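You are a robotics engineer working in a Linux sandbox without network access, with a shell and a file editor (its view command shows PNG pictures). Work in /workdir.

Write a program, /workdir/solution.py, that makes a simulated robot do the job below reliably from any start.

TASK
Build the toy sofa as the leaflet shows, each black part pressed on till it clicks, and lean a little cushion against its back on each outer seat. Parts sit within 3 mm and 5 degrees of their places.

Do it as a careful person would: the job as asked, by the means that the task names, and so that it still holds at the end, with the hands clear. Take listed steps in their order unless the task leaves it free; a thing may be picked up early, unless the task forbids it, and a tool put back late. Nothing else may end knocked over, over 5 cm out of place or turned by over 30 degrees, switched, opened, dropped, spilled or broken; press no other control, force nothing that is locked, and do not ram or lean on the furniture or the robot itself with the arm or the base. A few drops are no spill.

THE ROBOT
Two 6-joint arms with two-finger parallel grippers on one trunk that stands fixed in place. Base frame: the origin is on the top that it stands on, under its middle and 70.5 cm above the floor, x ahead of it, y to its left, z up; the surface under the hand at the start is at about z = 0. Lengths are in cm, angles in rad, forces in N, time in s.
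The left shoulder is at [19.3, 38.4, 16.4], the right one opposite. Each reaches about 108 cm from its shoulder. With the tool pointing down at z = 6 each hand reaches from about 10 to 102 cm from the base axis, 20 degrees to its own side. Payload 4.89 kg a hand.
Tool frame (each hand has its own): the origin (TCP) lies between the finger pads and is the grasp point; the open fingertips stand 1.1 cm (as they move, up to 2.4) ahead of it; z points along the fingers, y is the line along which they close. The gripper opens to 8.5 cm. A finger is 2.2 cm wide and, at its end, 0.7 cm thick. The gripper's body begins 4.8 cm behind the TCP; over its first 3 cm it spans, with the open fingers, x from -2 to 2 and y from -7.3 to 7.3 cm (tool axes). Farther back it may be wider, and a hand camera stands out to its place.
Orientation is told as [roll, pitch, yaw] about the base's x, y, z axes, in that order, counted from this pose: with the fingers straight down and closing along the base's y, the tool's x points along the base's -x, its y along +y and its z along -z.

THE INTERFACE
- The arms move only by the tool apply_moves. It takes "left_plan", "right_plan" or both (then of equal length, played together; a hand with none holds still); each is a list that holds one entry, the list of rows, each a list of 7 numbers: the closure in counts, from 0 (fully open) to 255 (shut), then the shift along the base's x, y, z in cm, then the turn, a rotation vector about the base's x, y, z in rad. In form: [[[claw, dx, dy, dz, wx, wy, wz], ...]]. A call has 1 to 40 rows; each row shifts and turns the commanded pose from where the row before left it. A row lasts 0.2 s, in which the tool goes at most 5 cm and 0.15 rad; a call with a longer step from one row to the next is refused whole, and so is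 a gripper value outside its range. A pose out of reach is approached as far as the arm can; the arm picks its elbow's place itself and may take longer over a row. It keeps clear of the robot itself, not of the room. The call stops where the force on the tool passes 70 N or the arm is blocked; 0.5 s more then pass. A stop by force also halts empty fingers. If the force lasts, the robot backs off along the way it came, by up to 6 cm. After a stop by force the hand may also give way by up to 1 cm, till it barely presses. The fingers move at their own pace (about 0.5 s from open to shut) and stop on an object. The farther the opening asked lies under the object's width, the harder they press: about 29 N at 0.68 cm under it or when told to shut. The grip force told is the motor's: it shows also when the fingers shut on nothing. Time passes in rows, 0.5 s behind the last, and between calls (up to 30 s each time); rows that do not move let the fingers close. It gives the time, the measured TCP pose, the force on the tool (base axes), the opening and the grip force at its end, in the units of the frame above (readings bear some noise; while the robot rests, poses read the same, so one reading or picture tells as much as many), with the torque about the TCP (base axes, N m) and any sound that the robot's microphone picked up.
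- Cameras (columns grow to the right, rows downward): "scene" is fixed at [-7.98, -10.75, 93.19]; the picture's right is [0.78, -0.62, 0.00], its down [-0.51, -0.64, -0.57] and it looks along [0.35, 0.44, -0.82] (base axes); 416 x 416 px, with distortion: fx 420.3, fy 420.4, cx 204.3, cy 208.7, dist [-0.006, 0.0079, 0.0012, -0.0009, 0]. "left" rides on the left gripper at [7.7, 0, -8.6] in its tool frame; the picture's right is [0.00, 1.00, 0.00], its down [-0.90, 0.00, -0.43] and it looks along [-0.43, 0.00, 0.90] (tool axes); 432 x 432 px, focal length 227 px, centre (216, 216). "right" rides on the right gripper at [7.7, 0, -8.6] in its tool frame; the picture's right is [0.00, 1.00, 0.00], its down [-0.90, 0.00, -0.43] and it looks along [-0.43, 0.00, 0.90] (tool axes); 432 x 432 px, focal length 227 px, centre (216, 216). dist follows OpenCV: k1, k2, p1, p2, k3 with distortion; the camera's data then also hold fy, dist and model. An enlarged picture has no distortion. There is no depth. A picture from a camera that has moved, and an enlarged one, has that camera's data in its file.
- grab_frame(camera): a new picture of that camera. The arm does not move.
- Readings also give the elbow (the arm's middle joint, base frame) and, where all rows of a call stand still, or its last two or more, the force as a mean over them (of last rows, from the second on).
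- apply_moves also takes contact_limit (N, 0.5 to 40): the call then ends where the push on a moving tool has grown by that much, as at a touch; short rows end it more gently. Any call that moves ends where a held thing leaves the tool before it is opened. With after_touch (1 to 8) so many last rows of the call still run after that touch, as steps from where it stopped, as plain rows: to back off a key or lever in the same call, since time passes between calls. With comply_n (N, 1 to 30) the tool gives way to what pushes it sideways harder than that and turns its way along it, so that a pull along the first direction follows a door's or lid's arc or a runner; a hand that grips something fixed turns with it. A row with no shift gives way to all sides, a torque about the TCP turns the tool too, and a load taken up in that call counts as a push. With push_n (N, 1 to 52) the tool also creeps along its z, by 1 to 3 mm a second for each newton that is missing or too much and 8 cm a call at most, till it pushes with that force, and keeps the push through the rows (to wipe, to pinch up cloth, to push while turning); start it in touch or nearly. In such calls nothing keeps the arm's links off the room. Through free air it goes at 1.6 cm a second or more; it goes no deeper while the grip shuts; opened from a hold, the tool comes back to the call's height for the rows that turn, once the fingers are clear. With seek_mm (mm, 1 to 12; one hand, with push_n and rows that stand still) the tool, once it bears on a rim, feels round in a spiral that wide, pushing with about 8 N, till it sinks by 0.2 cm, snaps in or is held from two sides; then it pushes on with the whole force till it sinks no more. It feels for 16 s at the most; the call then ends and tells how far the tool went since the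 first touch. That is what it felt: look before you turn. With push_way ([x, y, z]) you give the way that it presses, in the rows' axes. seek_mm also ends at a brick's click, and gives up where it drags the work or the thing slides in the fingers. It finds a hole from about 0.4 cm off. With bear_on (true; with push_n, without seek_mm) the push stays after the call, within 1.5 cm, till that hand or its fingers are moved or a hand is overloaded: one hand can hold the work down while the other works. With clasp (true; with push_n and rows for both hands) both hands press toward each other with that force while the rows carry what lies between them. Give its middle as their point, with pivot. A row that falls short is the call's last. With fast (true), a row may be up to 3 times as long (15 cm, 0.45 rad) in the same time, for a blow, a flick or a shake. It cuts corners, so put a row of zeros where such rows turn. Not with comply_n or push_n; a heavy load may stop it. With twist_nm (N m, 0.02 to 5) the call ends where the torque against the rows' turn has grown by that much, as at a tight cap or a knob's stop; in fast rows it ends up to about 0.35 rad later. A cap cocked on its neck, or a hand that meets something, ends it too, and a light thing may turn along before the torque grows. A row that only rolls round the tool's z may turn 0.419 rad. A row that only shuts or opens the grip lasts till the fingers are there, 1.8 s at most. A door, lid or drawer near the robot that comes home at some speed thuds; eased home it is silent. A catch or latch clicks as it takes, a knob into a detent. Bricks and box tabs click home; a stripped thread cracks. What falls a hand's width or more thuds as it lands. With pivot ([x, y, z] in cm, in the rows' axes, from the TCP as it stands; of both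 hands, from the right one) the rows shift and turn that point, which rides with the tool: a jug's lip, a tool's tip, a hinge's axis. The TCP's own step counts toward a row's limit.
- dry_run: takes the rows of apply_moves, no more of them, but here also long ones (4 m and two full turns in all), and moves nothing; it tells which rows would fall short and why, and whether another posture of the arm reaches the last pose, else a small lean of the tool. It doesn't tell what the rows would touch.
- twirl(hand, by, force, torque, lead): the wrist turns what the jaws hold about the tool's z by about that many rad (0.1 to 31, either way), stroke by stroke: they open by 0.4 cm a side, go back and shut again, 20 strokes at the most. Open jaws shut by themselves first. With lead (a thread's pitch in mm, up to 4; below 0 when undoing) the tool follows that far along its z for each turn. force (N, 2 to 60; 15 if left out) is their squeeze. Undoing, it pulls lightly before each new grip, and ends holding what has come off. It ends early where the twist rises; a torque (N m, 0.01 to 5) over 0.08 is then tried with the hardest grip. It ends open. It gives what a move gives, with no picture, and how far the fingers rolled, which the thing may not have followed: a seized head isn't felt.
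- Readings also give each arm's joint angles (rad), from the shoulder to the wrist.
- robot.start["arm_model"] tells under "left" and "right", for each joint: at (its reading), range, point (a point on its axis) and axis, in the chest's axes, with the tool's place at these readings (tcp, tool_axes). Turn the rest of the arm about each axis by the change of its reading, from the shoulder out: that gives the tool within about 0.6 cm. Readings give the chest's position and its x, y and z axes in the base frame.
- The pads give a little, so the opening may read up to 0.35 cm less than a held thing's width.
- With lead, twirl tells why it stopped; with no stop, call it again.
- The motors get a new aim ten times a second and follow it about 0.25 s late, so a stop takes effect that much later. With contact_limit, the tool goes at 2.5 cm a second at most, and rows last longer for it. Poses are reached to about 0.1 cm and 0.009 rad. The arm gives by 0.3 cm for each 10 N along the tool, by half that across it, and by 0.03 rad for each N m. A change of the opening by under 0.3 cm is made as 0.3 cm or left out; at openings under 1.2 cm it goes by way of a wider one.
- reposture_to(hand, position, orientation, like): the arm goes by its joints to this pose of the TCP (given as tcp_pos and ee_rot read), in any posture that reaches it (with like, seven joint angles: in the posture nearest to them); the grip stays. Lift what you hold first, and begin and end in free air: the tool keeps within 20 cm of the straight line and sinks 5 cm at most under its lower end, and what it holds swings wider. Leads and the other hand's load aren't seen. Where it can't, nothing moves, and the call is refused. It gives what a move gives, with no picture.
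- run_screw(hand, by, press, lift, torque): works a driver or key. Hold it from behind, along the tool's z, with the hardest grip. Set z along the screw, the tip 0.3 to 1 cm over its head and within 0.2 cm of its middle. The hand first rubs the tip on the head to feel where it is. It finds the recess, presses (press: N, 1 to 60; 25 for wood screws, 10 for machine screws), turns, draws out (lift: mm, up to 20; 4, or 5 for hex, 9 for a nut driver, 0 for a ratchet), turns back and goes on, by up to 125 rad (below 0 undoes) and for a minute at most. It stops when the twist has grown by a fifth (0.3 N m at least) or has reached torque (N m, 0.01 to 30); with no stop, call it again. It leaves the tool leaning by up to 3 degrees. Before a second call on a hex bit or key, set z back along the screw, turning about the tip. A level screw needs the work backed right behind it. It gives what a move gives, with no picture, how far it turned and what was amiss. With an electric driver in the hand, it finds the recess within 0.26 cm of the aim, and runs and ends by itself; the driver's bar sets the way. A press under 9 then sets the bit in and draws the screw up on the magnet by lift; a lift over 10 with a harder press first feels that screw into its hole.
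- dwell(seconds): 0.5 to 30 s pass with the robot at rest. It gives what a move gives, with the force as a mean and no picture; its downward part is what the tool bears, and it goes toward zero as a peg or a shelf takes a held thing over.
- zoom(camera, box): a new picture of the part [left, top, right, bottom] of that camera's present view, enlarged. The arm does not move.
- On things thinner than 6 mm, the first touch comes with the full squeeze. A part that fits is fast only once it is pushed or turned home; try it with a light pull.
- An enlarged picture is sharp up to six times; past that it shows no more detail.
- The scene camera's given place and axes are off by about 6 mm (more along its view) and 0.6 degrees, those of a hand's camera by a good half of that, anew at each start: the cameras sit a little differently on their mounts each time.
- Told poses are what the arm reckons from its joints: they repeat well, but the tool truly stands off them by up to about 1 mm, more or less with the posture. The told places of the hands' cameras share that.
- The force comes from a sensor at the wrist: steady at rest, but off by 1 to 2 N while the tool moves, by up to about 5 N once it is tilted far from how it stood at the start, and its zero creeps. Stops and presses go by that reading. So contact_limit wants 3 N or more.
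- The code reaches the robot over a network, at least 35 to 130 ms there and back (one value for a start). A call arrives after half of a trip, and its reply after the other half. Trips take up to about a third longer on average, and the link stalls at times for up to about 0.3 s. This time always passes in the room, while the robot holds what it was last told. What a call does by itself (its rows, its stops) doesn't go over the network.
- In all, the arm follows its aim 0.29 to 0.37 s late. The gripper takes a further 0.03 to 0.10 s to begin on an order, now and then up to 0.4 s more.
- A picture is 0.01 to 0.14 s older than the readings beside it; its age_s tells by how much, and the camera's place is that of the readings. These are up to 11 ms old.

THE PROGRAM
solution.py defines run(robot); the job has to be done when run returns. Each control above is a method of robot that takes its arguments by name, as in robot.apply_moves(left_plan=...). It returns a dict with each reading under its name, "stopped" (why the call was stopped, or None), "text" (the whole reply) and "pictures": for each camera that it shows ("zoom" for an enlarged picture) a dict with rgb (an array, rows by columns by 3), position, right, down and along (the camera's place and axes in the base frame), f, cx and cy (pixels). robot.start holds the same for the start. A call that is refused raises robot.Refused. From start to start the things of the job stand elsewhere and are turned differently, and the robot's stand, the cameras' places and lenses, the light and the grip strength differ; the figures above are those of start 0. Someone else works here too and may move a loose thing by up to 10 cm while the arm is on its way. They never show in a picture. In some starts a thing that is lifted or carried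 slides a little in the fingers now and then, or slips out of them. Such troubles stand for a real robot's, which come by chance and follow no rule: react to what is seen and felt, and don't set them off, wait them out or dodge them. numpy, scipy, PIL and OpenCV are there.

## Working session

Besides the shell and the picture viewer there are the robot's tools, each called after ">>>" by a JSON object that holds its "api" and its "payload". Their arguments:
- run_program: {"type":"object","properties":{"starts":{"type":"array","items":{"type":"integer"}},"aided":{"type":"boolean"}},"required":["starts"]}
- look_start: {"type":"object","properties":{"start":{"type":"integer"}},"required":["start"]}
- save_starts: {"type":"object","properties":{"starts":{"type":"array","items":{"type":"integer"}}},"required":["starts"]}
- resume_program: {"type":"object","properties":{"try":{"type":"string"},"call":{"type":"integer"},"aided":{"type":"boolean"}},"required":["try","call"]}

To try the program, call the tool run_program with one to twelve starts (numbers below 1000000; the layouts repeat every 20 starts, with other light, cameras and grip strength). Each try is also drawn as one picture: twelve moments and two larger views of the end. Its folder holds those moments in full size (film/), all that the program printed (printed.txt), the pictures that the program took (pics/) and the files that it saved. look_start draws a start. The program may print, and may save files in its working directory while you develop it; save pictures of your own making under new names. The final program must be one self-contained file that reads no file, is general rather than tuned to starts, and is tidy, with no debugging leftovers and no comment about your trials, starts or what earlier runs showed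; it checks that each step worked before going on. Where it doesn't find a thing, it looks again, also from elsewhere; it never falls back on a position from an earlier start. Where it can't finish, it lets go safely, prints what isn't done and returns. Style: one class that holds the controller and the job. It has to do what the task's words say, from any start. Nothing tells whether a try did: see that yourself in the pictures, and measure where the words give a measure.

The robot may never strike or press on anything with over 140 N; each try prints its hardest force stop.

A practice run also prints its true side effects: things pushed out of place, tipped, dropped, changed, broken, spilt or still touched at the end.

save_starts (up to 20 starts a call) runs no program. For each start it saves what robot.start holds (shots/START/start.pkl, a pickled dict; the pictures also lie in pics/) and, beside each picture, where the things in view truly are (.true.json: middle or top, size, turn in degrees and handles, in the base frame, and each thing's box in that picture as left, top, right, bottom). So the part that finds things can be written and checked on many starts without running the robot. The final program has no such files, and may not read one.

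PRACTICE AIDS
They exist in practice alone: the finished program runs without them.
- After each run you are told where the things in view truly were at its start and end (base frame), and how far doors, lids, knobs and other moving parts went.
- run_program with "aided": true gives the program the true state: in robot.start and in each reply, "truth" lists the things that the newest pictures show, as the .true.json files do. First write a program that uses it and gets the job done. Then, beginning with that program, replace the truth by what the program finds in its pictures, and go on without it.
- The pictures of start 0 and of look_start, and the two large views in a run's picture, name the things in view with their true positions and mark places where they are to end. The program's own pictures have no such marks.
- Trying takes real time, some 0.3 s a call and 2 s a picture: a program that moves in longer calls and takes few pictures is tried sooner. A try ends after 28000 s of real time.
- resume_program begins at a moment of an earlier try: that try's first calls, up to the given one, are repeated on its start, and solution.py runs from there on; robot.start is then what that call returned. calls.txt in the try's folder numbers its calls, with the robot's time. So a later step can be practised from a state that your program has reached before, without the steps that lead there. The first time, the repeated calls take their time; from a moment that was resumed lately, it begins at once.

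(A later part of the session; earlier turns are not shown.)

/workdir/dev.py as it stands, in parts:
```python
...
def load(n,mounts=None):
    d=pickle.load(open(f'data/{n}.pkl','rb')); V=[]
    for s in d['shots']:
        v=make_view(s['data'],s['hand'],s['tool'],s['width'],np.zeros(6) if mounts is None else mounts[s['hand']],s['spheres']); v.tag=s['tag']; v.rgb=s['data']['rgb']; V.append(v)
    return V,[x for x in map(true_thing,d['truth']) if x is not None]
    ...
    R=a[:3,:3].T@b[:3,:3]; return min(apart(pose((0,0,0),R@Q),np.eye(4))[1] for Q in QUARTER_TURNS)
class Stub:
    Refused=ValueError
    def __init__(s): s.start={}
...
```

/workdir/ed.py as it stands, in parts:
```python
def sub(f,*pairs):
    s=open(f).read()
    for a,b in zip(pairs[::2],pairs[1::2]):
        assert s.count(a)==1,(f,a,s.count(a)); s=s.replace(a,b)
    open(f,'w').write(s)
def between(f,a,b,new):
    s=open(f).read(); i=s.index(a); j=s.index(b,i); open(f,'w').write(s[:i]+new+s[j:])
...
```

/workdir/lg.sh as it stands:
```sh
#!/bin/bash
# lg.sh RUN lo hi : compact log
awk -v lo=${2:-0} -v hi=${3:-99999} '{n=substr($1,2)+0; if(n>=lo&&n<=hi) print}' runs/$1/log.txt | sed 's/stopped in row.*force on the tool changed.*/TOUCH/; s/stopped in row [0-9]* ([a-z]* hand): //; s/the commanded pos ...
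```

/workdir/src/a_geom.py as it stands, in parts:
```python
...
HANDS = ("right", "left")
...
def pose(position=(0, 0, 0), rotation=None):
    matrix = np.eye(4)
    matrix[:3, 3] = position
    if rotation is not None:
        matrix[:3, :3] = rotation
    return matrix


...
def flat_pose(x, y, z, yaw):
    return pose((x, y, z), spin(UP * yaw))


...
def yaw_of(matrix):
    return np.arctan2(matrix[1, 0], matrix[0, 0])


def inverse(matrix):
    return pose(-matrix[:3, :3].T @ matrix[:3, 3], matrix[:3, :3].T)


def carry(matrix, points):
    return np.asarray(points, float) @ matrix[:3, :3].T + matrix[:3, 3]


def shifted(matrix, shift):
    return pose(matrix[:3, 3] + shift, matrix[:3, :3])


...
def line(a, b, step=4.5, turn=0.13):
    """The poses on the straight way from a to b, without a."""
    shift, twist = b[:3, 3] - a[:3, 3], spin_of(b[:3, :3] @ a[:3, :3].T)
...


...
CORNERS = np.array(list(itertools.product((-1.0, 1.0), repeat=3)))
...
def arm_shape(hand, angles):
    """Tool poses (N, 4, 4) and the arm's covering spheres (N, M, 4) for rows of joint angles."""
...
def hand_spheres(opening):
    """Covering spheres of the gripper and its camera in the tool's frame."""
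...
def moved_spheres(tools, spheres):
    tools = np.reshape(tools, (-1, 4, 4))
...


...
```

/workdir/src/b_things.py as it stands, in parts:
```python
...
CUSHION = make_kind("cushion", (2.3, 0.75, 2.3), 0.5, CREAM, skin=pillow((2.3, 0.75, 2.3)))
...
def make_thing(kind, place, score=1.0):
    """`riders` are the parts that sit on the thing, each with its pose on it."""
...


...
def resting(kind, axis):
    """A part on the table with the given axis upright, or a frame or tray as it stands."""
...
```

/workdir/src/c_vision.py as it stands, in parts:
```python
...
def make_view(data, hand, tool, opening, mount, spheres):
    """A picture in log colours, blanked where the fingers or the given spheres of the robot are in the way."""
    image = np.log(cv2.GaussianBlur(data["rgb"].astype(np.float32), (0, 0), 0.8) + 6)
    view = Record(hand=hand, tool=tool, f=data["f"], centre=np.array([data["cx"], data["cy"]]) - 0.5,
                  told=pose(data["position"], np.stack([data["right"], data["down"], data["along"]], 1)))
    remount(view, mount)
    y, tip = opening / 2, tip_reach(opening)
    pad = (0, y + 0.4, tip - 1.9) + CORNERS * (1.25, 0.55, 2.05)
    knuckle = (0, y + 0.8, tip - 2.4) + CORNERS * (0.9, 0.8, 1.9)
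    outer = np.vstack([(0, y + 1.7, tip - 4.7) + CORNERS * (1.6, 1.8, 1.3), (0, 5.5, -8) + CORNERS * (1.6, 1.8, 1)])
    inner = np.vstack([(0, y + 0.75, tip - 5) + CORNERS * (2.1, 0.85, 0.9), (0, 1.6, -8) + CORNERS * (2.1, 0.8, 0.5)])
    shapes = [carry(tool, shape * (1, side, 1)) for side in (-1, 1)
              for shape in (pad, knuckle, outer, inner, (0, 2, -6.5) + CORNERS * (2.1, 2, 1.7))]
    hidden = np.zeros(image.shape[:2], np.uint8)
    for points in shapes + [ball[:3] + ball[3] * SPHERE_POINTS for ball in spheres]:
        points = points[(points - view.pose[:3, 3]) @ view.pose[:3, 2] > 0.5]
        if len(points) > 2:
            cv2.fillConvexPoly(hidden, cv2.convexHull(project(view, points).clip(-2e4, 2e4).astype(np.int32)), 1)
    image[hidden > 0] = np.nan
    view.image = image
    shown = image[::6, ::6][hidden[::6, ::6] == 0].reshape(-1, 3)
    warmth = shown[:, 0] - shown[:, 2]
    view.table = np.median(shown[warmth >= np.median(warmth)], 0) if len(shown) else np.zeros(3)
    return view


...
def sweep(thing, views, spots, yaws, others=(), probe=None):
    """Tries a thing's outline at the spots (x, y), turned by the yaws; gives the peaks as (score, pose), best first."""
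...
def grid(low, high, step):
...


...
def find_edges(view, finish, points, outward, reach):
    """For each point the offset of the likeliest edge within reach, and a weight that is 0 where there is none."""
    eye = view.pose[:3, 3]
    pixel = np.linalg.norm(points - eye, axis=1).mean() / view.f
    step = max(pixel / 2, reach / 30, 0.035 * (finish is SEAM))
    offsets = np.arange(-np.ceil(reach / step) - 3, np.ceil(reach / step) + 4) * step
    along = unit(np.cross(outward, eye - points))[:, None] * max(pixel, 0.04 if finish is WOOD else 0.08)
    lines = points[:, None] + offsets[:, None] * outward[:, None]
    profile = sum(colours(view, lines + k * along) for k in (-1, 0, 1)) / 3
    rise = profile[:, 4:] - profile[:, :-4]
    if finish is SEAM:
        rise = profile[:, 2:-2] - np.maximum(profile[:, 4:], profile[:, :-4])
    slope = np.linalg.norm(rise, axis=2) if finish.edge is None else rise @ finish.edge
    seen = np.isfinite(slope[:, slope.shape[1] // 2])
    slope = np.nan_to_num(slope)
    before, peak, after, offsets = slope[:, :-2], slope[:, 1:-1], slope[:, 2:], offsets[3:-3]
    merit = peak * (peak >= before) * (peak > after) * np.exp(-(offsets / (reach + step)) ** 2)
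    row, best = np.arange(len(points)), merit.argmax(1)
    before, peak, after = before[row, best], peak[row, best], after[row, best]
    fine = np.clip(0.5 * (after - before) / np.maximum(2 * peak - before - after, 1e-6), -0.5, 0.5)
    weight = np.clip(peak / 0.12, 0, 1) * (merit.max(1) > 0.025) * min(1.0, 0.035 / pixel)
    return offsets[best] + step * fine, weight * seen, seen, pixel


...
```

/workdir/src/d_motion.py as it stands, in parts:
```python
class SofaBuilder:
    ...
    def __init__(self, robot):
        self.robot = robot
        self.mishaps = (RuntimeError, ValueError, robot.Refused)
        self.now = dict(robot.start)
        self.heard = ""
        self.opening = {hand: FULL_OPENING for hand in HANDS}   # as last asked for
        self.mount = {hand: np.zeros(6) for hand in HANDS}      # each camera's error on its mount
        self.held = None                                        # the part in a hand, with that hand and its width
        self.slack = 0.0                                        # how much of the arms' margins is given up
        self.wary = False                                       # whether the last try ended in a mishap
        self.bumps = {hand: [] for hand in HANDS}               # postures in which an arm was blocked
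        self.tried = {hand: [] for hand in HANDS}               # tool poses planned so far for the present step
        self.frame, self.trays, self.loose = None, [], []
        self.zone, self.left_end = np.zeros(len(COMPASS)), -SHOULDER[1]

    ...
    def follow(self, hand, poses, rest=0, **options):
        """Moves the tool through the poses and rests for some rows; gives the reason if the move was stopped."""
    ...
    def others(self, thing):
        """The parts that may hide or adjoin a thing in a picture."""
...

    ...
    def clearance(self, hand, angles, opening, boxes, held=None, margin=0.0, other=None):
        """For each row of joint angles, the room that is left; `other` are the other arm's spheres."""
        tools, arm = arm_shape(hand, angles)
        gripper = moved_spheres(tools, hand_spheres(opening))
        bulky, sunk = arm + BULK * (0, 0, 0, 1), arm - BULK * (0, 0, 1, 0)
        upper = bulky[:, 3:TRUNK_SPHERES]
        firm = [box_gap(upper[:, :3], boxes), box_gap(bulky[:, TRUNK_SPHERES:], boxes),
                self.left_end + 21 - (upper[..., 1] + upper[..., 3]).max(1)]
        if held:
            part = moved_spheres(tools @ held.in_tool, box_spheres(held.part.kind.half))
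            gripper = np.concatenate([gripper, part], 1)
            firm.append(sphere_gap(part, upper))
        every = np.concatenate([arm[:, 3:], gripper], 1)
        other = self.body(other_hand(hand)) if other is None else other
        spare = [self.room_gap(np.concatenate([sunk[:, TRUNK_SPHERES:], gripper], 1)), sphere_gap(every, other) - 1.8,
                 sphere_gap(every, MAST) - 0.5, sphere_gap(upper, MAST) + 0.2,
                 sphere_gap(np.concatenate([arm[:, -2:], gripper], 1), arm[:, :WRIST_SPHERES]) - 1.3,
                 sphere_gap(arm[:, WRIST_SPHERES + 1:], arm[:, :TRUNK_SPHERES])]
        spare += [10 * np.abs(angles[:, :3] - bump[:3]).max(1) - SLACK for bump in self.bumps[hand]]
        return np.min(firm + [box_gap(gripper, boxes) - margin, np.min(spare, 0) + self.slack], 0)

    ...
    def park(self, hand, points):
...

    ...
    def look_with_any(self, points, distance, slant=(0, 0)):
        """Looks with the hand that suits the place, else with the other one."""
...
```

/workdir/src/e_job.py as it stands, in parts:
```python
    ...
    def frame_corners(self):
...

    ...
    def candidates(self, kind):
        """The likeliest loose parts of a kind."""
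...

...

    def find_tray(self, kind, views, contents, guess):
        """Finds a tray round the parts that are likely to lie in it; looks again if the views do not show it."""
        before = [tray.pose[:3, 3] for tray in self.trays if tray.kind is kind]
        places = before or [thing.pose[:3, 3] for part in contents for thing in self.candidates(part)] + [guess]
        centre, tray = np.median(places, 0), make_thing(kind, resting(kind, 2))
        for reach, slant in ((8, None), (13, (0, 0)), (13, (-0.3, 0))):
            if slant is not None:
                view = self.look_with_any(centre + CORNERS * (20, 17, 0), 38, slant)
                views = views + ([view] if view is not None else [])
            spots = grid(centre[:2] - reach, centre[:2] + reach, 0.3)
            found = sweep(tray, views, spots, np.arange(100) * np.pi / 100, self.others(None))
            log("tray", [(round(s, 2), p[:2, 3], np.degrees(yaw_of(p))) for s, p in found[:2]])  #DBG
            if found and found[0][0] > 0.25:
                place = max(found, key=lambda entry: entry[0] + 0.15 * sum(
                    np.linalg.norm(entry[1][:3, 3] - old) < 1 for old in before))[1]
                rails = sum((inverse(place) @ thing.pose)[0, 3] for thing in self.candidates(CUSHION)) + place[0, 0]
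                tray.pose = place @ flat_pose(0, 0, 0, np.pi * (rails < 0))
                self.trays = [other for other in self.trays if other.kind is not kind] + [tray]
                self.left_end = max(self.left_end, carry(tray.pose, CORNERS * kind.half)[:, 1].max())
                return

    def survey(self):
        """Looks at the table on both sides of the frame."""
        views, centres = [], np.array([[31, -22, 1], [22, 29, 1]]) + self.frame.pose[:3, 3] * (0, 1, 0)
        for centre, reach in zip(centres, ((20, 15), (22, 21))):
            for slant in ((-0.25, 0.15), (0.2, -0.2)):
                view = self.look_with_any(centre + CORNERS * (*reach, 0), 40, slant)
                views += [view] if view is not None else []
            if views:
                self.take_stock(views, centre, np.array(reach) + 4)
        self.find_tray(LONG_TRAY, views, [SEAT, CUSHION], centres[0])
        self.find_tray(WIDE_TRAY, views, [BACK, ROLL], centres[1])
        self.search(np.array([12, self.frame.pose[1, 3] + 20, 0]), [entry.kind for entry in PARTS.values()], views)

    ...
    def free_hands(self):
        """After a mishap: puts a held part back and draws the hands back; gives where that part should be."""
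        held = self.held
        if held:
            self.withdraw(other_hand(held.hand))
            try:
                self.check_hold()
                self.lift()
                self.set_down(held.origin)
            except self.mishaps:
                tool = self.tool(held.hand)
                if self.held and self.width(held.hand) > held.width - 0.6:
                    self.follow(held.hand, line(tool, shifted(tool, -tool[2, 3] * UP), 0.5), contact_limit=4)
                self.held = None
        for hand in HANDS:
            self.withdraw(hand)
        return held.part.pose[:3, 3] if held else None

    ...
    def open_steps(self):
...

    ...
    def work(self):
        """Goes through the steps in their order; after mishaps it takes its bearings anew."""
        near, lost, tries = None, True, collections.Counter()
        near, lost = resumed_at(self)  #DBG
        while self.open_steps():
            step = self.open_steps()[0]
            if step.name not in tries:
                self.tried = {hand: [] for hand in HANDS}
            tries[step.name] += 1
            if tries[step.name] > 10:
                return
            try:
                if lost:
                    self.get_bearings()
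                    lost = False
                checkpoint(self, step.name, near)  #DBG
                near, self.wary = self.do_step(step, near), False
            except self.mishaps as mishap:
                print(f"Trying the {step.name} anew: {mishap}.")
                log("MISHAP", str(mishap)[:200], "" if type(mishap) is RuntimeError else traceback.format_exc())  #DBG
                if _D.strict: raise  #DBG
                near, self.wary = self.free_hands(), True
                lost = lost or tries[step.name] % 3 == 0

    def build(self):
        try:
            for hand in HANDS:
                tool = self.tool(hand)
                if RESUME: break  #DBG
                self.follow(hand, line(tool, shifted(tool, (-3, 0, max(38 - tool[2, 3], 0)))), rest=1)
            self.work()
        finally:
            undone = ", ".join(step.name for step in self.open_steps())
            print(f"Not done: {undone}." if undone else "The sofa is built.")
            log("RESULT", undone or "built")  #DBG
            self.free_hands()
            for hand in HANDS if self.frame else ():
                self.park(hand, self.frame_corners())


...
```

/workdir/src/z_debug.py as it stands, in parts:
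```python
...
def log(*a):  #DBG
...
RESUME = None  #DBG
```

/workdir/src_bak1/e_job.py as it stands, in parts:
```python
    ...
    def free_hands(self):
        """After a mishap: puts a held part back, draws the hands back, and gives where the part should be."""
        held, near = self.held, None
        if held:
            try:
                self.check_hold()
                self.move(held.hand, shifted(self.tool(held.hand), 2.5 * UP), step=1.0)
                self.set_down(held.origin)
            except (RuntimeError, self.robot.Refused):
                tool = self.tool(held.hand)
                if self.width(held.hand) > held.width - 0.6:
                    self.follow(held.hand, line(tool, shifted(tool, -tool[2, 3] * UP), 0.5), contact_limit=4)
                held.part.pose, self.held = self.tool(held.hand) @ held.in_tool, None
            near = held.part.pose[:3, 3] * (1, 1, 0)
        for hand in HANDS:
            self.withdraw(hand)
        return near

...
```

```bash
cd /workdir && cat > t32.py <<'E'
exec(open('dev.py').read())
rows=pickle.load(open('v/calib.pkl','rb'))
D={}
for run,c,h,data,tool,w,m,sp,cal in rows: D.setdefault((run,h),[]).append(tool[:2,0])
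s=sorted((round(np.linalg.norm(np.mean(v,0)),2),len(v),k) for k,v in D.items())
print(s[-12:])
E
python3 t32.py; cat t27.py | head -40; cat t1.py | head -40; ./lg.sh 028_start42 0 999 200 | grep -n -B7 -A2 "MISHAP" | cut -c1-220 | head -70
```

```text
[(0.1, 4, ('026_start34', 'left')), (0.1, 4, ('028_start47', 'left')), (0.1, 4, ('028_start67', 'left')), (0.11, 4, ('026_start49', 'left')), (0.13, 4, ('028_start40', 'right')), (0.13, 4, ('028_start41', 'left')), (0.13, 4, ('028_start45', 'left')), (0.13, 4, ('028_start48', 'left')), (0.14, 4, ('026_start34', 'right')), (0.19, 4, ('028_start42', 'left')), (0.19, 4, ('028_start43', 'left')), (0.19, 4, ('028_start46', 'left'))]
exec(open('dev.py').read())
import re,os
E=[]
runs=sorted(sum([glob.glob(f'runs/{p}_*') for p in sys.argv[1:]],[]))
for r in runs:
    run=r[5:]; n=int(run.split('start')[1])%20
    T=[x for x in map(true_thing,pickle.load(open(f'data/{n}.pkl','rb'))['truth']) if x is not None]
    V=load_pics(run); L=open(r+'/log.txt').read().splitlines(); state=None
    for i,l in enumerate(L):
        m=re.match(r'\[(\d+)',l)
        if not m: continue
        c=int(m.group(1))
        if '=====' in l: state=c
        if ' stock ' in l: stock=c; near=np.array([float(x) for x in re.search(r'stock \[(.*?)\]',l).group(1).split()]+[2])
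        if ' inspected ' in l and state:
            kind=KIND[l.split('inspected ')[1].split(' [')[0].split()[-1]]
            views=[v for v in V if stock<=v.call<=c]; b=from_state(run,state)
            b.loose=[t for t in b.loose if np.linalg.norm(t.pose[:2,3]-near[:2])>.5]
            b.take_stock(views[:1],near,np.array([6,6]))
            P=[t for t in b.loose if t.kind is kind and np.linalg.norm(t.pose[:2,3]-near[:2])<2]
            if not P: print(run,c,kind.name,'LOST'); continue
            p=P[0]; old=np.array([float(x) for x in re.search(r'\[(.*?)\]',l.split('inspected ')[1]).group(1).split()])
            if len(views)>1 and ' propped ' in L[i-1]: settle(p,views,b.others(p),b.floor_under,all_round=True)
            t=min([t for t in T if t.kind is kind],key=lambda t:np.linalg.norm(t.pose[:2,3]-p.pose[:2,3]),default=p)
            e=np.linalg.norm(t.pose[:2,3]-p.pose[:2,3]); lean=np.degrees(levelled(p.pose)[1]); ch=np.linalg.norm(old-p.pose[:3,3])
            if e<1.2: E.append((e,np.linalg.norm(t.pose[:2,3]-old[:2]),p.score))
            if .3<e<1.2 or lean>3 or ch>.15 or p.score<.75: print(run,c,kind.name,'err %.2f lean %.1f change %.2f score %.2f'%(e,lean,ch,p.score),p.pose[:3,3])
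E=np.array(E); print(len(E),'mean',E.mean(0),'95%',np.percentile(E[:,:2],95,axis=0))
exec(open('dev.py').read())
M=pickle.load(open('data/mounts.pkl','rb'))
for n in map(int,sys.argv[1:]):
    V,T=load(n,M[n]); S=[v for v in V if v.tag=='survey']; t0=time.time()
    F=find_parts(S,grid((-8,-38),(54,92),.3),[(SEAT,[2]),(ARM,[0,2]),(BACK,[2]),(ROLL,[2]),(CUSHION,[2])]); keep=[]
    for f in F:
        if f.score>.3 and not any(overlap(f,k) for k in keep): keep.append(f)
    out=[];miss=[]
    for t in T:
        if t.kind.finish is WOOD: continue
        m=[k for k in keep if k.kind is t.kind and apart(k.pose,t.pose)[0]<1.5]
        if m: out.append('%s%.0f'%(t.kind.name[:2],m[0].score*100)); setattr(m[0],'ok',1)
        else: miss.append((t.kind.name,t.pose[:2,3].tolist()))
    print(n,'%.0fs'%(time.time()-t0),*sorted(out),'MISS' if miss else '',miss or '','FP',*['%s(%.0f,%.0f)%.0f'%(k.kind.name[:2],*k.pose[:2,3],k.score*100) for k in keep if not hasattr(k,'ok')][:4])
59-[137 267s] stock [20.05 20.78] ba2(28.4,28.9,3.8)0.88 cu2(42.5,-18.7,2.8)0.98 cu2(42.5,-26.0,2.8)0.94 ar0(20.1,20.8,1.6)0.86 he2(22.9,28.0,1.7)0.87 ar0(20.8,40.8,1.6)0.75
60-[140 272s] inspected arm [20.07 20.85 1.6 ] top [ 0.11 -0.99 0. ] x [0. 0. 1.] proof 1.0 score 0.863
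61-[144 286s] plan right cost 6.633 width 4.6 grasp [ 1.77 -0.48 0. ] [-0.97 0.26 0. ] tilts 0.262 0.262 to [13.34 25.28 1.6 ]
62-[145 286s] hover 71.0 1.0 [-0.06 0.07 -0.04] 0.161
63-[148 292s] gripped 4.61 35.0 [0.4, 0.2, 1.1] [-0.04 -0.05 -0. ]
64-[152 296s] in hand 43.0 1.0 1.0 [-0.01 0.03 0.05] 0.152 4.61
65-[154 300s] lowered [0.01 0.07 0.8 ] [1.0, -0.4, 1.1] TOUCH
66:[154 300s] MISHAP something lies where the arm was to be set down 
67-[158 304s] in hand 26.0 0.96 0.96 [-0.06 -0.03 0.08] 0.016 4.61
68-[160 309s] lowered [ 0.03 -0.05 -0.09] [0.6, 0.0, 0.5] TOUCH
--
71-[172 330s] propped 0.836 0.882 0.817 0.852 [19.98 20.9 1.45] 0.972 False
72-[172 330s] inspected arm [19.99 20.85 1.57] top [ 0.12 -0.99 0. ] x [0. 0. 1.] proof 2.0 score 0.817
73-[174 339s] plan right cost 6.509 width 4.6 grasp [ 1.77 -0.48 0. ] [-0.97 0.26 0. ] tilts 0.262 0.262 to [13.34 25.28 1.6 ]
74-[175 339s] hover 71.0 1.0 [ 0.01 0.07 -0.04] 0.612
75-[178 345s] gripped 4.61 34.7 [-0.1, -0.2, 0.9] [-0.01 0.06 0.06]
76-[182 349s] in hand 43.0 0.95 0.98 [-0. 0.08 0. ] 0.145 4.61
77-[184 353s] lowered [-0.03 0.04 0.8 ] [0.4, -0.1, 0.5] TOUCH
78:[184 353s] MISHAP something lies where the arm was to be set down 
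79-[188 357s] in hand 27.0 1.0 1.0 [-0.01 0.09 0.04] 0.2 4.61
80-[190 362s] lowered [-0.01 -0.01 -0.03] [-0.1, -0.2, 0.1] TOUCH
--
83-[202 382s] propped 0.842 0.849 0.819 0.83 [19.95 20.9 1.48] 1.404 False
84-[202 382s] inspected arm [19.96 20.86 1.58] top [ 0.12 -0.99 0. ] x [0. 0. 1.] proof 2.0 score 0.819
85-[204 391s] plan right cost 6.511 width 4.6 grasp [ 1.34 -0.5 0. ] [-1. 0. 0.] tilts 0.0 0.0 to [13.34 25.28 1.6 ]
86-[205 391s] hover 71.0 0.817 [ 0. 0.03 -0.02] 0.663
87-[208 397s] gripped 4.61 34.6 [0.1, -0.2, 0.5] [-0.02 -0.05 -0.02]
88-[212 402s] in hand 17.6 0.86 0.88 [-0.01 0. 0.02] 0.092 4.61
89-[214 406s] lowered [0.04 0.02 0.84] [0.0, -0.8, 1.0] TOUCH
90:[214 406s] MISHAP something lies where the arm was to be set down 
91-[218 410s] in hand 16.6 0.81 0.81 [-0.03 -0.02 0.06] 0.12 4.61
92-[220 414s] lowered [ 0.06 0.06 -0.07] [-0.3, 0.1, 0.4] TOUCH
--
142-[343 679s] ===== back
143-[346 682s] stock [28.33 29.02] ba2(28.4,29.1,3.8)0.98 cu2(42.4,-26.0,2.8)0.96 he2(22.9,28.2,1.7)0.95 cu2(42.4,-18.6,2.8)0.91
144-[346 682s] inspected back [28.39 29.07 3.8 ] top [0. 0. 1.] x [-0.15 -0.99 0. ] proof 0.0 score 0.983
145-[348 688s] plan right cost 1.638 width 2.2 grasp [-0. 0. 2.07] [ 0. 0. -1.] tilts 0.0 0.0 to [28.61 -0.96 5.7 ]
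146-[349 688s] hover 93.4 0.964 [-0.01 -0. -0.01] 0.088
147-[352 694s] gripped 2.19 36.4 [0.1, -0.4, -0.6] [-0.02 -0.06 0.04]
148-[355 698s] > the held thing left the tool; e measured one None 
149:[355 698s] MISHAP the right hand was stopped on its way: the held thing left the tool; e measured one 
150-[355 698s] ===== back
151-[355 698s] search for ['back'] [32. 23.46 2. ]
```

```bash
cd /workdir && grep -n "tray" runs/028_start42/log.txt | cut -c1-200; python3 - <<'E'
exec(open('dev.py').read())
T=[x for x in map(true_thing,pickle.load(open('data/2.pkl','rb'))['truth']) if x is not None]
for t in T:
    if t.kind.rim: print(t.kind.name,t.pose[:3,3],np.degrees(yaw_of(t.pose)))
import os
print(sorted(f for f in os.listdir('runs/028_start42') if 'state' in f))
E
cat > t33.py <<'E'
exec(open('dev.py').read())
import re,os
for r in sorted(sum([glob.glob(f'runs/{p}_*') for p in sys.argv[1:]],[])):
    run=r[5:]; n=int(run.split('start')[1])%20
    T=[x for x in map(true_thing,pickle.load(open(f'data/{n}.pkl','rb'))['truth']) if x is not None]
    st=sorted(int(f[6:-4]) for f in os.listdir(r) if f.startswith('state_'))
    if not st: continue
    s=pickle.load(open(f'{r}/state_{st[0]}.pkl','rb')); out=[]
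    for name,p,sc in s['trays']:
        t=[t for t in T if t.kind.name==name]
        if not t: out.append('?'); continue
        t=t[0]; out.append('%s %.1f %.0f'%(name[-5:],np.linalg.norm(p[:2,3]-t.pose[:2,3]),np.degrees((yaw_of(p)-yaw_of(t.pose)+np.pi/2)%np.pi-np.pi/2)))
    sc=[l.split('tray')[1][:10] for l in open(r+'/log.txt') if '] tray' in l][:3]
    print(run,out,sc)
E
python3 t33.py 025 026 028
```

```text
16:[53 109s] tray [(0.74, array([ 29.91, -22.33]), 0.0), (0.45, array([ 26.91, -22.33]), 0.0)]
17:[53 109s] tray [(0.51, array([18.51, 25.98]), 171.0), (0.46, array([23.31, 29.58]), 81.0)]
96:[238 456s] tray [(0.62, array([ 30.01, -22.23]), 0.0), (0.29, array([ 25.51, -22.23]), 0.0)]
97:[238 456s] tray [(0.65, array([23.41, 29.68]), 81.0), (0.42, array([22.81, 26.08]), 81.0)]
tray of arms [23.5 29.8  1.2] -98.0
tray of seats [ 30.  -22.2   1.4] 0.0
['state_103.pkl', 'state_134.pkl', 'state_163.pkl', 'state_193.pkl', 'state_238.pkl', 'state_261.pkl', 'state_290.pkl', 'state_316.pkl', 'state_343.pkl', 'state_355.pkl', 'state_406.pkl', 'state_436.pkl', 'state_475.pkl', 'state_505.pkl', 'state_53.pkl', 'state_78.pkl']
025_start20 ['seats 0.2 0', ' arms 0.1 -0'] [' [(0.78, a', ' [(0.69, a']
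025_start21 ['seats 0.2 0', ' arms 0.1 1'] [' [(0.66, a', ' [(0.72, a']
025_start22 ['seats 0.1 0', ' arms 0.2 -1'] [' [(0.65, a', ' [(0.63, a']
025_start23 ['seats 0.2 1', ' arms 0.2 -1'] [' [(0.67, a', ' [(0.78, a']
025_start25 ['seats 0.2 0', ' arms 0.1 -0'] [' [(0.7, ar', ' [(0.68, a']
025_start26 ['seats 0.0 0', ' arms 0.2 -0'] [' [(0.76, a', ' [(0.57, a']
025_start29 ['seats 0.2 -0', ' arms 0.1 1'] [' [(0.69, a', ' [(0.75, a']
025_start30 ['seats 0.3 -0', ' arms 0.3 -0'] [' [(0.81, a', ' [(0.64, a']
025_start37 ['seats 0.3 0', ' arms 0.2 -1'] [' [(0.6, ar', ' [(0.63, a']
026_start24 ['seats 0.2 -1', ' arms 0.2 -0'] [' [(0.72, a', ' [(0.67, a']
026_start27 ['seats 0.0 0', ' arms 0.3 1'] [' [(0.73, a', ' [(0.59, a', ' [(0.59, a']
026_start28 ['seats 0.1 0', ' arms 0.1 1'] [' [(0.79, a', ' [(0.75, a']
026_start31 ['seats 0.2 0', ' arms 0.2 1'] [' [(0.66, a', ' [(0.6, ar']
026_start32 ['seats 0.2 0', ' arms 0.1 -1'] [' [(0.74, a', ' [(0.5, ar']
026_start33 ['seats 0.9 1', ' arms 0.1 0'] [' [(0.6, ar', ' [(0.57, a']
026_start34 ['seats 0.1 1', ' arms 0.1 0'] [' [(0.74, a', ' [(0.28, a']
026_start35 ['seats 0.2 -1', ' arms 0.2 -0'] [' [(0.65, a', ' [(0.63, a']
026_start36 ['seats 0.3 0', ' arms 0.4 -1'] [' [(0.68, a', ' [(0.57, a']
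026_start38 ['seats 0.1 -0', ' arms 0.3 -0'] [' [(0.71, a', ' [(0.44, a']
026_start39 ['seats 0.3 0', ' arms 0.3 0'] [' [(0.77, a', ' [(0.67, a']
026_start49 ['seats 0.1 -0', ' arms 0.1 1'] [' [(0.8, ar', ' [(0.7, ar']
028_start40 ['seats 0.1 0', ' arms 0.1 -0'] [' [(0.8, ar', ' [(0.79, a']
028_start41 ['seats 0.3 0', ' arms 0.2 -1'] [' [(0.63, a', ' [(0.64, a']
028_start42 ['seats 0.2 0', ' arms 6.3 89'] [' [(0.74, a', ' [(0.51, a', ' [(0.62, a']
028_start43 ['seats 0.2 1', ' arms 0.2 -1'] [' [(0.86, a', ' [(0.62, a']
028_start44 ['seats 0.1 -1', ' arms 0.0 -0'] [' [(0.73, a', ' [(0.86, a', ' [(0.21, a']
028_start45 ['seats 0.1 0', ' arms 0.2 -0'] [' [(0.73, a', ' [(0.6, ar']
028_start46 ['seats 0.1 0', ' arms 0.3 -0'] [' [(0.75, a', ' [(0.58, a']
028_start47 ['seats 0.0 0', ' arms 0.1 -1'] [' [(0.78, a', ' [(0.47, a']
028_start48 ['seats 0.3 0', ' arms 0.1 1'] [' [(0.68, a', ' [(0.57, a']
028_start50 ['seats 1.3 -0', ' arms 0.0 -0'] [' [(0.64, a', ' [(0.66, a']
028_start57 ['seats 0.1 0', ' arms 0.0 -1'] [' [(0.62, a', ' [(0.68, a']
028_start67 ['seats 0.5 0', ' arms 0.3 1'] [' [(0.63, a', ' [(0.58, a']
```

```bash
cd /workdir && grep -n "" runs/028_start67/log.txt | sed -n '55,85p' | cut -c1-260; sed -n 1,244p src/a_geom.py
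```

```text
55:[121 242s]   > stopped in row 4 (right hand): it sank and bears again, or is held from two sides; the commanded pose is now t snap 
56:[121 242s] seek [-0.08 -0.01 -0.05] ['the right tool went since the first touch: [-0.04, -0.03, -0.1]']
57:[123 245s] ===== left arm
58:[128 258s] stock [19.75 80.54] ba2(28.8,72.5,3.8)0.92 ar2(19.8,80.6,2.8)1.00 cu2(41.2,24.7,2.8)0.97 he2(22.4,71.7,1.7)0.97 cu2(41.9,17.3,2.8)0.95 ar0(9.7,58.5,1.6)0.84
59:[128 258s] inspected arm [19.81 80.64  2.8 ] top [0. 0. 1.] x [ 0.19 -0.98  0.  ] proof 1.0 score 1.0
60:[130 262s] plan left cost 1.872 width 2.2 grasp [0.   0.   2.47] [ 0. -0. -1.] tilts 0.0 0.0 to [42.22 41.89  4.7 ]
61:[131 262s] hover 69.0 0.986 [-0.05  0.08 -0.01] 0.165
62:[134 267s] gripped 2.21 18.9 [0.2, -0.4, 0.9] [ 0.03 -0.04 -0.03]
63:[138 274s] check frame 359.0 0.94 [-0.12 -0.13 -0.  ] 0.129
64:[139 274s] in hand 31.8 0.87 0.87 [0.02 0.05 0.05] 0.096 2.21
65:[142 277s] in hand 27.2 0.89 0.9 [0.02 0.03 0.08] 0.059 2.21
66:[143 277s] check frame 187.0 0.92 [0.1 0.  0. ] 0.07
67:[146 282s] lowered [0.   0.04 0.04] [0.0, -0.4, 1.4] stopped in row 12 (left hand): the force on the tool changed by as much as was asked; the commanded pose now lies on the row's line, as far along as the tool got
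68:[147 284s]   > None snap 
69:[147 284s] pushed [-0.02  0.   -0.17] [-5.2, -1.5, 15.7]
70:[149 288s] ===== right arm
71:[152 292s] stock [ 9.72 58.48] ba2(28.8,72.5,3.8)0.92 ar0(9.5,58.5,1.1)0.96 cu2(41.2,24.7,2.8)0.97 he2(22.4,71.7,1.7)0.97 cu2(41.9,17.3,2.8)0.95
72:[155 295s] inspected arm [ 9.51 58.46  1.09] top [-0.92  0.39  0.  ] x [-0. -0. -1.] proof 1.0 score 0.958
73:[156 295s] dry left [21.16 18.44  3.18] left hand would fall short: row 9 (row 9: the arm would meet the robot's body; short by 0.4 cm and 0.0 rad; another posture of the arm reaches the las
74:[157 295s] dry left [21.16 18.44  3.18] left hand would fall short: row 9 (row 9: the arm would meet the robot's body; short by 0.6 cm and 0.0 rad; another posture of the arm reaches the las
75:[158 295s] dry left [21.16 18.44  3.18] left hand would fall short: row 11 (row 11: the arm would meet the robot's body; short by 0.6 cm and 0.0 rad; another posture of the arm reaches the l
76:[159 295s] dry left [21.16 18.44  3.18] left hand would fall short: row 13 (row 13: the arm would meet the robot's body; short by 0.6 cm and 0.0 rad; another posture of the arm reaches the l
77:[159 295s] no route left [10.34 60.39  8.96]
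78:[161 303s]   > stopped in row 6 (left hand): the arm was blocked (arm near the robot's body); the commanded pose is now the m None [-2.59 -0.8   2.42  1.38  1.54 -2.4 ]
79:[161 303s] MISHAP the left hand was stopped on its way: stopped in row 6 (left hand): the arm was blocked (arm near the robot's body); the commanded pose is now the measured one 
80:[161 303s] ===== right arm
81:[161 303s] RESULT right arm, back, head roll, left cushion, right cushion
82:[163 309s] Traceback (most recent call last):
83:  File "solution.py", line 1813, in debug_run
84:    else: b.build()  #DBG
85:          ~~~~~~~^^
"""Builds the toy sofa with two arms and their hand cameras. Lengths are in cm, angles in rad."""
import collections
import functools
import itertools
from types import SimpleNamespace as Record

import cv2
import numpy as np
from scipy.spatial.transform import Rotation

# ---------------------------------------------------------------- poses

HANDS = ("right", "left")
UP = np.array([0.0, 0.0, 1.0])
FINGERS_DOWN = np.diag([-1.0, 1.0, -1.0])
MIRROR = np.diag([1.0, -1.0, 1.0, 1.0])


def pose(position=(0, 0, 0), rotation=None):
    matrix = np.eye(4)
    matrix[:3, 3] = position
    if rotation is not None:
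        matrix[:3, :3] = rotation
    return matrix


def spin(vector):
    return cv2.Rodrigues(np.asarray(vector, float))[0]


def spin_of(rotation):
    return Rotation.from_matrix(rotation).as_rotvec()


def flat_pose(x, y, z, yaw):
    return pose((x, y, z), spin(UP * yaw))


def facing_down(position, yaw=0.0, pitch=0.0):
    """A tool pose with the fingers down."""
    return pose(position, spin(UP * yaw) @ spin((0, pitch, 0)) @ FINGERS_DOWN)


def yaw_of(matrix):
    return np.arctan2(matrix[1, 0], matrix[0, 0])


def inverse(matrix):
    return pose(-matrix[:3, :3].T @ matrix[:3, 3], matrix[:3, :3].T)


def carry(matrix, points):
    return np.asarray(points, float) @ matrix[:3, :3].T + matrix[:3, 3]


def shifted(matrix, shift):
    return pose(matrix[:3, 3] + shift, matrix[:3, :3])


def backed(tool, by):
    """A tool pose drawn back along its fingers."""
    return shifted(tool, -by * tool[:3, 2])


def unit(vector):
    return vector / (np.linalg.norm(vector, axis=-1, keepdims=True) + 1e-12)


def apart(a, b):
    """Distance and angle between two poses."""
    cosine = (np.trace(a[:3, :3].T @ b[:3, :3]) - 1) / 2
    return np.linalg.norm(a[:3, 3] - b[:3, 3]), np.arccos(np.clip(cosine, -1, 1))


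def line(a, b, step=4.5, turn=0.13):
    """The poses on the straight way from a to b, without a."""
    shift, twist = b[:3, 3] - a[:3, 3], spin_of(b[:3, :3] @ a[:3, :3].T)
    count = int(max(1, np.ceil(np.linalg.norm(shift) / step), np.ceil(np.linalg.norm(twist) / turn)))
    return [pose(a[:3, 3] + shift * k / count, spin(twist * k / count) @ a[:3, :3]) for k in range(1, count + 1)]


def box_distance(points, boxes):
    """Signed distance of points from the nearest of the boxes, (pose, half sizes) each."""
    columns = np.ascontiguousarray(np.reshape(points, (-1, 3)).T)
    nearest = np.full(columns.shape[1], np.inf)
    for place, half in boxes:
        beyond = np.abs(place[:3, :3].T @ (columns - place[:3, 3:])) - half[:, None]
        nearest = np.minimum(nearest, np.sqrt((np.maximum(beyond, 0) ** 2).sum(0)) + np.minimum(beyond.max(0), 0))
    return nearest.reshape(points.shape[:-1])


def tilt_of(tools):
    """The angle between the fingers and straight down."""
    return np.arccos(np.clip(-tools[..., 2, 2], -1, 1))


CORNERS = np.array(list(itertools.product((-1.0, 1.0), repeat=3)))

# ---------------------------------------------------------------- the robot's body

# The right arm's measures; the left arm is its mirror image.
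SHOULDER = np.array([6.0, -42.0, 16.4])
UPPER_ARM, FOREARM, SIDE_STEP, WRIST_STEP, TOOL_LENGTH = 42.5, 39.2, 13.4, 10.0, 24.2
JOINT_LOW = np.array([-2.9, -1.55, 0.25, -1.05, 0.35, -2.98])
JOINT_HIGH = np.array([2.9, 1.85, 2.82, 4.6, 2.79, 2.98])
CAMERA_PLACE = np.array([7.7, 0.0, -8.6])
CAMERA_ALONG = np.array([-0.4305, 0.0, 0.9026])
FULL_OPENING = 8.5
MAST = np.array([[0, 0, 3, 5.2], [0, 0, 9, 4.5], [6, 0, 13.5, 3.6], [0, 0, 14, 4], [-6, 0, 13.5, 3.6]]
                + [[-0.33 * k, 0, 15 + k, 3.2] for k in range(4, 70, 4)])


def other_hand(hand):
    return HANDS[hand == "right"]


def shoulder_of(hand):
    return SHOULDER * [1, 1 if hand == "right" else -1, 1]


def all_joints(hand, tools):
    """Joint angles (N, 6) for tool poses with the elbow up; NaN where they are out of reach."""
    tools = np.reshape(tools, (-1, 4, 4))
    if hand == "left":
        tools = MIRROR @ tools @ MIRROR
    (xx, xy, xz), (zx, zy, zz) = tools[:, :3, 0].T, tools[:, :3, 2].T
    dx, dy, dz = (tools[:, :3, 3] - TOOL_LENGTH * tools[:, :3, 2] - SHOULDER).T
    radius = np.hypot(dx, dy)
    pan = np.arctan2(dy, dx) - np.arcsin(SIDE_STEP / np.maximum(radius, SIDE_STEP))
    c, s = np.cos(pan), np.sin(pan)
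    z_out, z_side, x_out, x_side = zx * c + zy * s, zy * c - zx * s, xx * c + xy * s, xy * c - xx * s
    pitch = np.arctan2(-z_out, -zz)
    cp, sp = np.cos(pitch), np.sin(pitch)
    out, high = dx * c + dy * s - WRIST_STEP * cp, dz + WRIST_STEP * sp
    cosine = np.clip((out ** 2 + high ** 2 - UPPER_ARM ** 2 - FOREARM ** 2) / (2 * UPPER_ARM * FOREARM), -1, 1)
    elbow = np.arccos(cosine)
    lift = np.arctan2(out, high) - np.arctan2(FOREARM * np.sin(elbow), UPPER_ARM + FOREARM * cosine)
    side = np.arccos(np.clip(z_side, -1, 1))
    roll = np.arctan2(x_side * np.sin(side) + z_side * (x_out * sp + xz * cp), xz * sp - x_out * cp)
    angles = np.stack([pan, lift, elbow, lift + elbow - pitch, side, roll], 1)
    reached = (radius > SIDE_STEP + 2.5) & ((angles > JOINT_LOW) & (angles < JOINT_HIGH)).all(1)
    return np.where(reached[:, None], angles, np.nan)


def joints_for(hand, tool):
    angles = all_joints(hand, tool)[0]
    return None if np.isnan(angles[0]) else angles


def arm_shape(hand, angles):
    """Tool poses (N, 4, 4) and the arm's covering spheres (N, M, 4) for rows of joint angles."""
    pan, lift, elbow, wrist, side, roll = np.atleast_2d(angles).T[:, :, None]
    out = np.hstack([np.cos(pan), np.sin(pan), 0 * pan])
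    left = np.hstack([-np.sin(pan), np.cos(pan), 0 * pan])
    pitch = lift + elbow - wrist
    link = np.cos(pitch) * out - np.sin(pitch) * UP
    z = np.cos(side) * left - np.sin(side) * (np.sin(pitch) * out + np.cos(pitch) * UP)
    x = -np.cos(roll) * link - np.sin(roll) * np.cross(z, link)
    top = SHOULDER + 0 * out
    bend = top + UPPER_ARM * (np.sin(lift) * out + np.cos(lift) * UP)
    end = bend + FOREARM * (np.sin(lift + elbow) * out + np.cos(lift + elbow) * UP)
    centre = end + SIDE_STEP * left + WRIST_STEP * link
    tools = np.tile(np.eye(4), (len(out), 1, 1))
    tools[:, :3] = np.stack([x, np.cross(z, x), z, centre + TOOL_LENGTH * z], -1)
    balls = [(top - 13 * UP, 7.6), (top - 6 * UP, 6.2), (top + UP, 6.3), (top + 7 * left, 6.1), (top + 15 * left, 6.6)]
    balls += [(top + 13.8 * left + (bend - top) * k / 7, 6.2 if k in (1, 7) else 5.2) for k in range(1, 8)]
    balls += [(bend + 7 * left, 6.0), (bend + left, 6.0)]
    balls += [(bend + 0.7 * left + (end - bend) * k / 7, 4.6) for k in range(1, 7)]
    balls += [(end + k * left, 4.5) for k in (-1, 6.5, SIDE_STEP)]
    balls += [(centre - k * link, 4.5) for k in (11.5, 5)] + [(centre + k * z, 4.5) for k in (-1.5, 4, 9)]
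    spheres = np.stack([np.hstack([place, np.full((len(out), 1), radius)]) for place, radius in balls], 1)
    if hand == "left":
        return MIRROR @ tools @ MIRROR, spheres * [1, -1, 1, 1]
    return tools, spheres


def stations(hand, start, end):
    """Rows of joint angles that a way from start to end might pass, the plainest first."""
    def beside(angles, shifts):
        rows = all_joints(hand, [shifted(arm_shape(hand, angles)[0][0], shift) for shift in shifts])
        return list(rows[np.abs(rows - angles).max(1) < 2])

    rows, chance = [(start + end) / 2], np.random.default_rng(0)
    for by in (3, 7, 12, 20):
        rows += beside(start, [by * UP]) + beside(end, [by * UP])
    for (up, out), angles in itertools.product(((5, 5), (12, 12), (2, 10)), (start, end)):
        rows += beside(angles, ring(up * UP, out, 6)[0])
    for share, (lift, elbow) in itertools.product((0.0, 0.5, 1.0), ((0.1, 1.5), (-0.3, 1.9))):
        pan, roll = (start + (end - start) * share)[[0, 5]]
        rows.append([pan, lift, elbow, lift + elbow, np.pi / 2, roll])
    scattered = start + chance.random((90, 1)) * (end - start) + chance.normal(0, 0.35, (90, 6))
    return np.vstack([rows, scattered.clip(JOINT_LOW + 0.1, JOINT_HIGH - 0.1)])


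def swing(hand, start, end):
    """Rows of joint angles from start to end, two for each row of a move."""
    tools = arm_shape(hand, np.linspace(start, end, 9))[0]
    shift, turn = np.max([apart(a, b) for a, b in zip(tools, tools[1:])], 0) * 8
    count = 1 + int(max(shift / 3.8, turn / 0.13, np.abs(end - start).max() / 0.16))
    return np.linspace(start, end, 2 * count + 1)


TRUNK_SPHERES, WRIST_SPHERES = 12, 20   # the spheres up to the elbow, and from the wrist on
BULK = np.r_[[0] * 3, [2.1] * 11, [3.0] * 6, 3.8, [2.2] * 6, 1.2][:, None]   # what an arm needs beyond each sphere


def tip_reach(opening):
    """How far the fingertips stand ahead of the TCP."""
    return 1.1 + 5.715 * (np.sqrt(1 - (opening / 11.43 - 0.11) ** 2) - 0.774)


def hand_spheres(opening):
    """Covering spheres of the gripper and its camera in the tool's frame."""
    y, tip = opening / 2, tip_reach(opening)
    pads = [[x, s * (y + 0.38), tip - z, 0.38] for s in (-1, 1) for z in (0.38, 1.4, 2.6) for x in (-0.72, 0, 0.72)]
    links = [(y + 0.8, tip - 1.4, 0.65), (y + 0.8, tip - 2.6, 0.65), (y + 0.9, tip - 4.4, 1.4), (y + 1.1, -5.6, 2.0),
             (3.6, -8.0, 2.3), *np.linspace((y + 2.4, tip - 5.3, 1.25), (5.9, -6.6 - y / 2, 1.3), 3)]
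    links = [[0, s * side, z, radius] for s in (-1, 1) for side, z, radius in links]
    body = [[0, 0, -8.8, 4.0], [0, 0, -12, 4.2], [7.9, 0, -9.8, 2.9], [5, 0, -11.5, 2.2], [-3.9, 0, -9.6, 2.6],
            [-3.9, 0, -11.4, 2.6]]
    return np.array(pads + links + body)


def box_spheres(half, radius=0.9):
    """Spheres that fill a box."""
    axes = [np.linspace(radius - h, h - radius, max(2, int(2 * h / 1.3))) for h in half]
    return np.array([[x, y, z, radius] for x in axes[0] for y in axes[1] for z in axes[2]])


def moved_spheres(tools, spheres):
    tools = np.reshape(tools, (-1, 4, 4))
    centres = spheres[:, :3] @ tools[:, :3, :3].transpose(0, 2, 1) + tools[:, None, :3, 3]
    return np.concatenate([centres, np.broadcast_to(spheres[:, 3:], centres.shape[:2] + (1,))], -1)


def box_gap(spheres, boxes):
    """Least gap between spheres and the table or the boxes, for each pose of a path."""
    return (np.minimum(box_distance(spheres[..., :3], boxes), spheres[..., 2]) - spheres[..., 3]).min(-1)


def sphere_gap(a, b):
    """Least gap between two sets of spheres, for each pose of a path."""
    a, b = a[..., :, None, :], b[..., None, :, :]
    return (np.linalg.norm(a[..., :3] - b[..., :3], axis=-1) - a[..., 3] - b[..., 3]).min((-1, -2))
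```

```bash
cd /workdir && cp -r src src_bak5 && (python3 t27.py 026 028 > t27c.txt 2>&1 &) ; cat ed.py; sleep 1; nproc
```

```text
def sub(f,*pairs):
    s=open(f).read()
    for a,b in zip(pairs[::2],pairs[1::2]):
        assert s.count(a)==1,(f,a,s.count(a)); s=s.replace(a,b)
    open(f,'w').write(s)
def between(f,a,b,new):
    s=open(f).read(); i=s.index(a); j=s.index(b,i); open(f,'w').write(s[:i]+new+s[j:])
A,B,C,G,D,J,Z=['src/'+n+'.py' for n in ('a_geom','b_things','c_vision','c_wgrasp','d_motion','e_job','z_debug')]
2
```

```bash
cd /workdir && sleep 3 && cat > e7.py <<'E'
exec(open('ed.py').read())
sub(C,'''                  told=pose(data["position"], np.stack([data["right"], data["down"], data["along"]], 1)))
''','''                  told=pose(data["position"], np.stack([data["right"], data["down"], data["along"]], 1)),
                  grain=np.median(np.linalg.norm(image[::4, 3:] - image[::4, :-3], axis=2)))
''','''(merit.max(1) > 0.025) *''','''(merit.max(1) > max(2 * view.grain, 0.025)) *''')
sub(D,'''        tools, arm = arm_shape(hand, angles)
        gripper = moved_spheres(tools, hand_spheres(opening))
''','''        angles = np.atleast_2d(angles)
        tools, arm = arm_shape(hand, angles)
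        gripper = moved_spheres(tools, hand_spheres(opening))
''','''        self.mishaps = (RuntimeError, ValueError, robot.Refused)
''','')
sub(J,'''            except self.mishaps:
''','''            except (RuntimeError, self.robot.Refused):
''','''            except self.mishaps as mishap:''','''            except Exception as mishap:''')
between(J,'    def find_tray','    def survey','''    def find_tray(self, kind, views, contents, guess):
        """Finds a tray round the parts that are likely to lie in it; looks again if the views do not show it."""
        before = [tray.pose[:3, 3] for tray in self.trays if tray.kind is kind]
        parts = [thing for part in contents for thing in self.candidates(part)]
        centre = np.median(before or [part.pose[:3, 3] for part in parts] + [guess], 0)
        tray = make_thing(kind, resting(kind, 2))

        def merit(score, place):
            spans = [np.abs(carry(inverse(place) @ part.pose, CORNERS * part.kind.half)).max(0) for part in parts]
            inside = sum((span < kind.half)[:2].all() for span in spans)
            return score + 0.15 * (inside + sum(np.linalg.norm(place[:3, 3] - old) < 1 for old in before))

        for reach, slant in ((8, None), (13, (0, 0)), (13, (-0.3, 0))):
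            if slant is not None:
                view = self.look_with_any(centre + CORNERS * (20, 17, 0), 38, slant)
                views = views + ([view] if view is not None else [])
            spots = grid(centre[:2] - reach, centre[:2] + reach, 0.3)
            found = sweep(tray, views, spots, np.arange(100) * np.pi / 100, self.others(None))
            log("tray", [(round(s, 2), p[:2, 3], np.degrees(yaw_of(p))) for s, p in found[:2]])  #DBG
            found = [(score, place) for score, place in found if score > max(0.25, 0.7 * found[0][0])]
            if found:
                place = max(found, key=lambda entry: merit(*entry))[1]
                rails = sum((inverse(place) @ thing.pose)[0, 3] for thing in self.candidates(CUSHION)) + place[0, 0]
                tray.pose = place @ flat_pose(0, 0, 0, np.pi * (rails < 0))
                self.trays = [other for other in self.trays if other.kind is not kind] + [tray]
                self.left_end = max(self.left_end, carry(tray.pose, CORNERS * kind.half)[:, 1].max())
                return

''')
between(J,'    def build','\n\ndef run','''    def build(self):
        for hand in HANDS:
            tool = self.tool(hand)
            if RESUME: break  #DBG
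            self.follow(hand, line(tool, shifted(tool, (-3, 0, max(38 - tool[2, 3], 0)))), rest=1)
        self.work()
        undone = ", ".join(step.name for step in self.open_steps())
        print(f"Not done: {undone}." if undone else "The sofa is built.")
        log("RESULT", undone or "built")  #DBG
        for hand in HANDS if self.frame else ():
            with contextlib.suppress(RuntimeError):
                self.park(hand, self.frame_corners())
''')
sub(A,'import collections\n','import collections\nimport contextlib\n')
E
python3 e7.py && sed -i 's/^class Stub:/class Stub:/' dev.py && grep -n "mishaps" src/*.py; sleep 420; cat t27c.txt
```

```text
src/e_job.py:616:        """Goes through the steps in their order; after mishaps it takes its bearings anew."""
028_start42 114 seat err 0.49 lean 0.0 change 0.00 score 0.69 [ 27.91 -18.01   1.48]
028_start42 379 back err 2.23 lean 34.9 change 0.01 score 0.68 [26.38 28.16  2.99]
028_start42 415 back err 55.92 lean 0.0 change 0.01 score 0.71 [ 27.88 -26.81   3.79]
028_start42 454 head roll err 0.80 lean 0.0 change 0.00 score 0.95 [22.1  28.16  1.7 ]
028_start44 76 seat err 0.93 lean 0.0 change 0.01 score 0.84 [ 40.38 -21.68   1.51]
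028_start44 100 seat err 1.03 lean 0.0 change 0.00 score 0.63 [ 39.63 -22.06   1.49]
028_start44 234 seat err 0.85 lean 0.0 change 0.01 score 0.91 [ 40.34 -21.76   1.48]
028_start44 361 arm err 0.81 lean 0.0 change 0.01 score 0.50 [26.78 17.7   2.79]
028_start44 374 arm err 0.71 lean 0.0 change 0.00 score 0.74 [22.48 28.81  1.58]
028_start44 554 arm err 0.80 lean 0.0 change 0.01 score 0.47 [21.5  29.38  1.59]
028_start44 586 arm err 1.01 lean 0.0 change 0.00 score 0.67 [22.43 28.5   1.59]
028_start44 680 arm err 0.38 lean 0.0 change 0.01 score 0.90 [22.14 29.16  1.58]
028_start44 698 arm err 1.05 lean 0.0 change 0.00 score 0.47 [21.4  28.97  1.59]
028_start44 711 arm err 0.54 lean 0.0 change 0.00 score 0.74 [22.12 30.01  1.59]
028_start44 790 arm err 1.00 lean 14.8 change 0.01 score 0.45 [21.57 28.82  2.13]
028_start44 825 arm err 44.63 lean 0.0 change 0.00 score 0.50 [ 26.94 -27.73   2.8 ]
229 mean [0.14 0.14 0.94] 95% [0.45 0.44]
```

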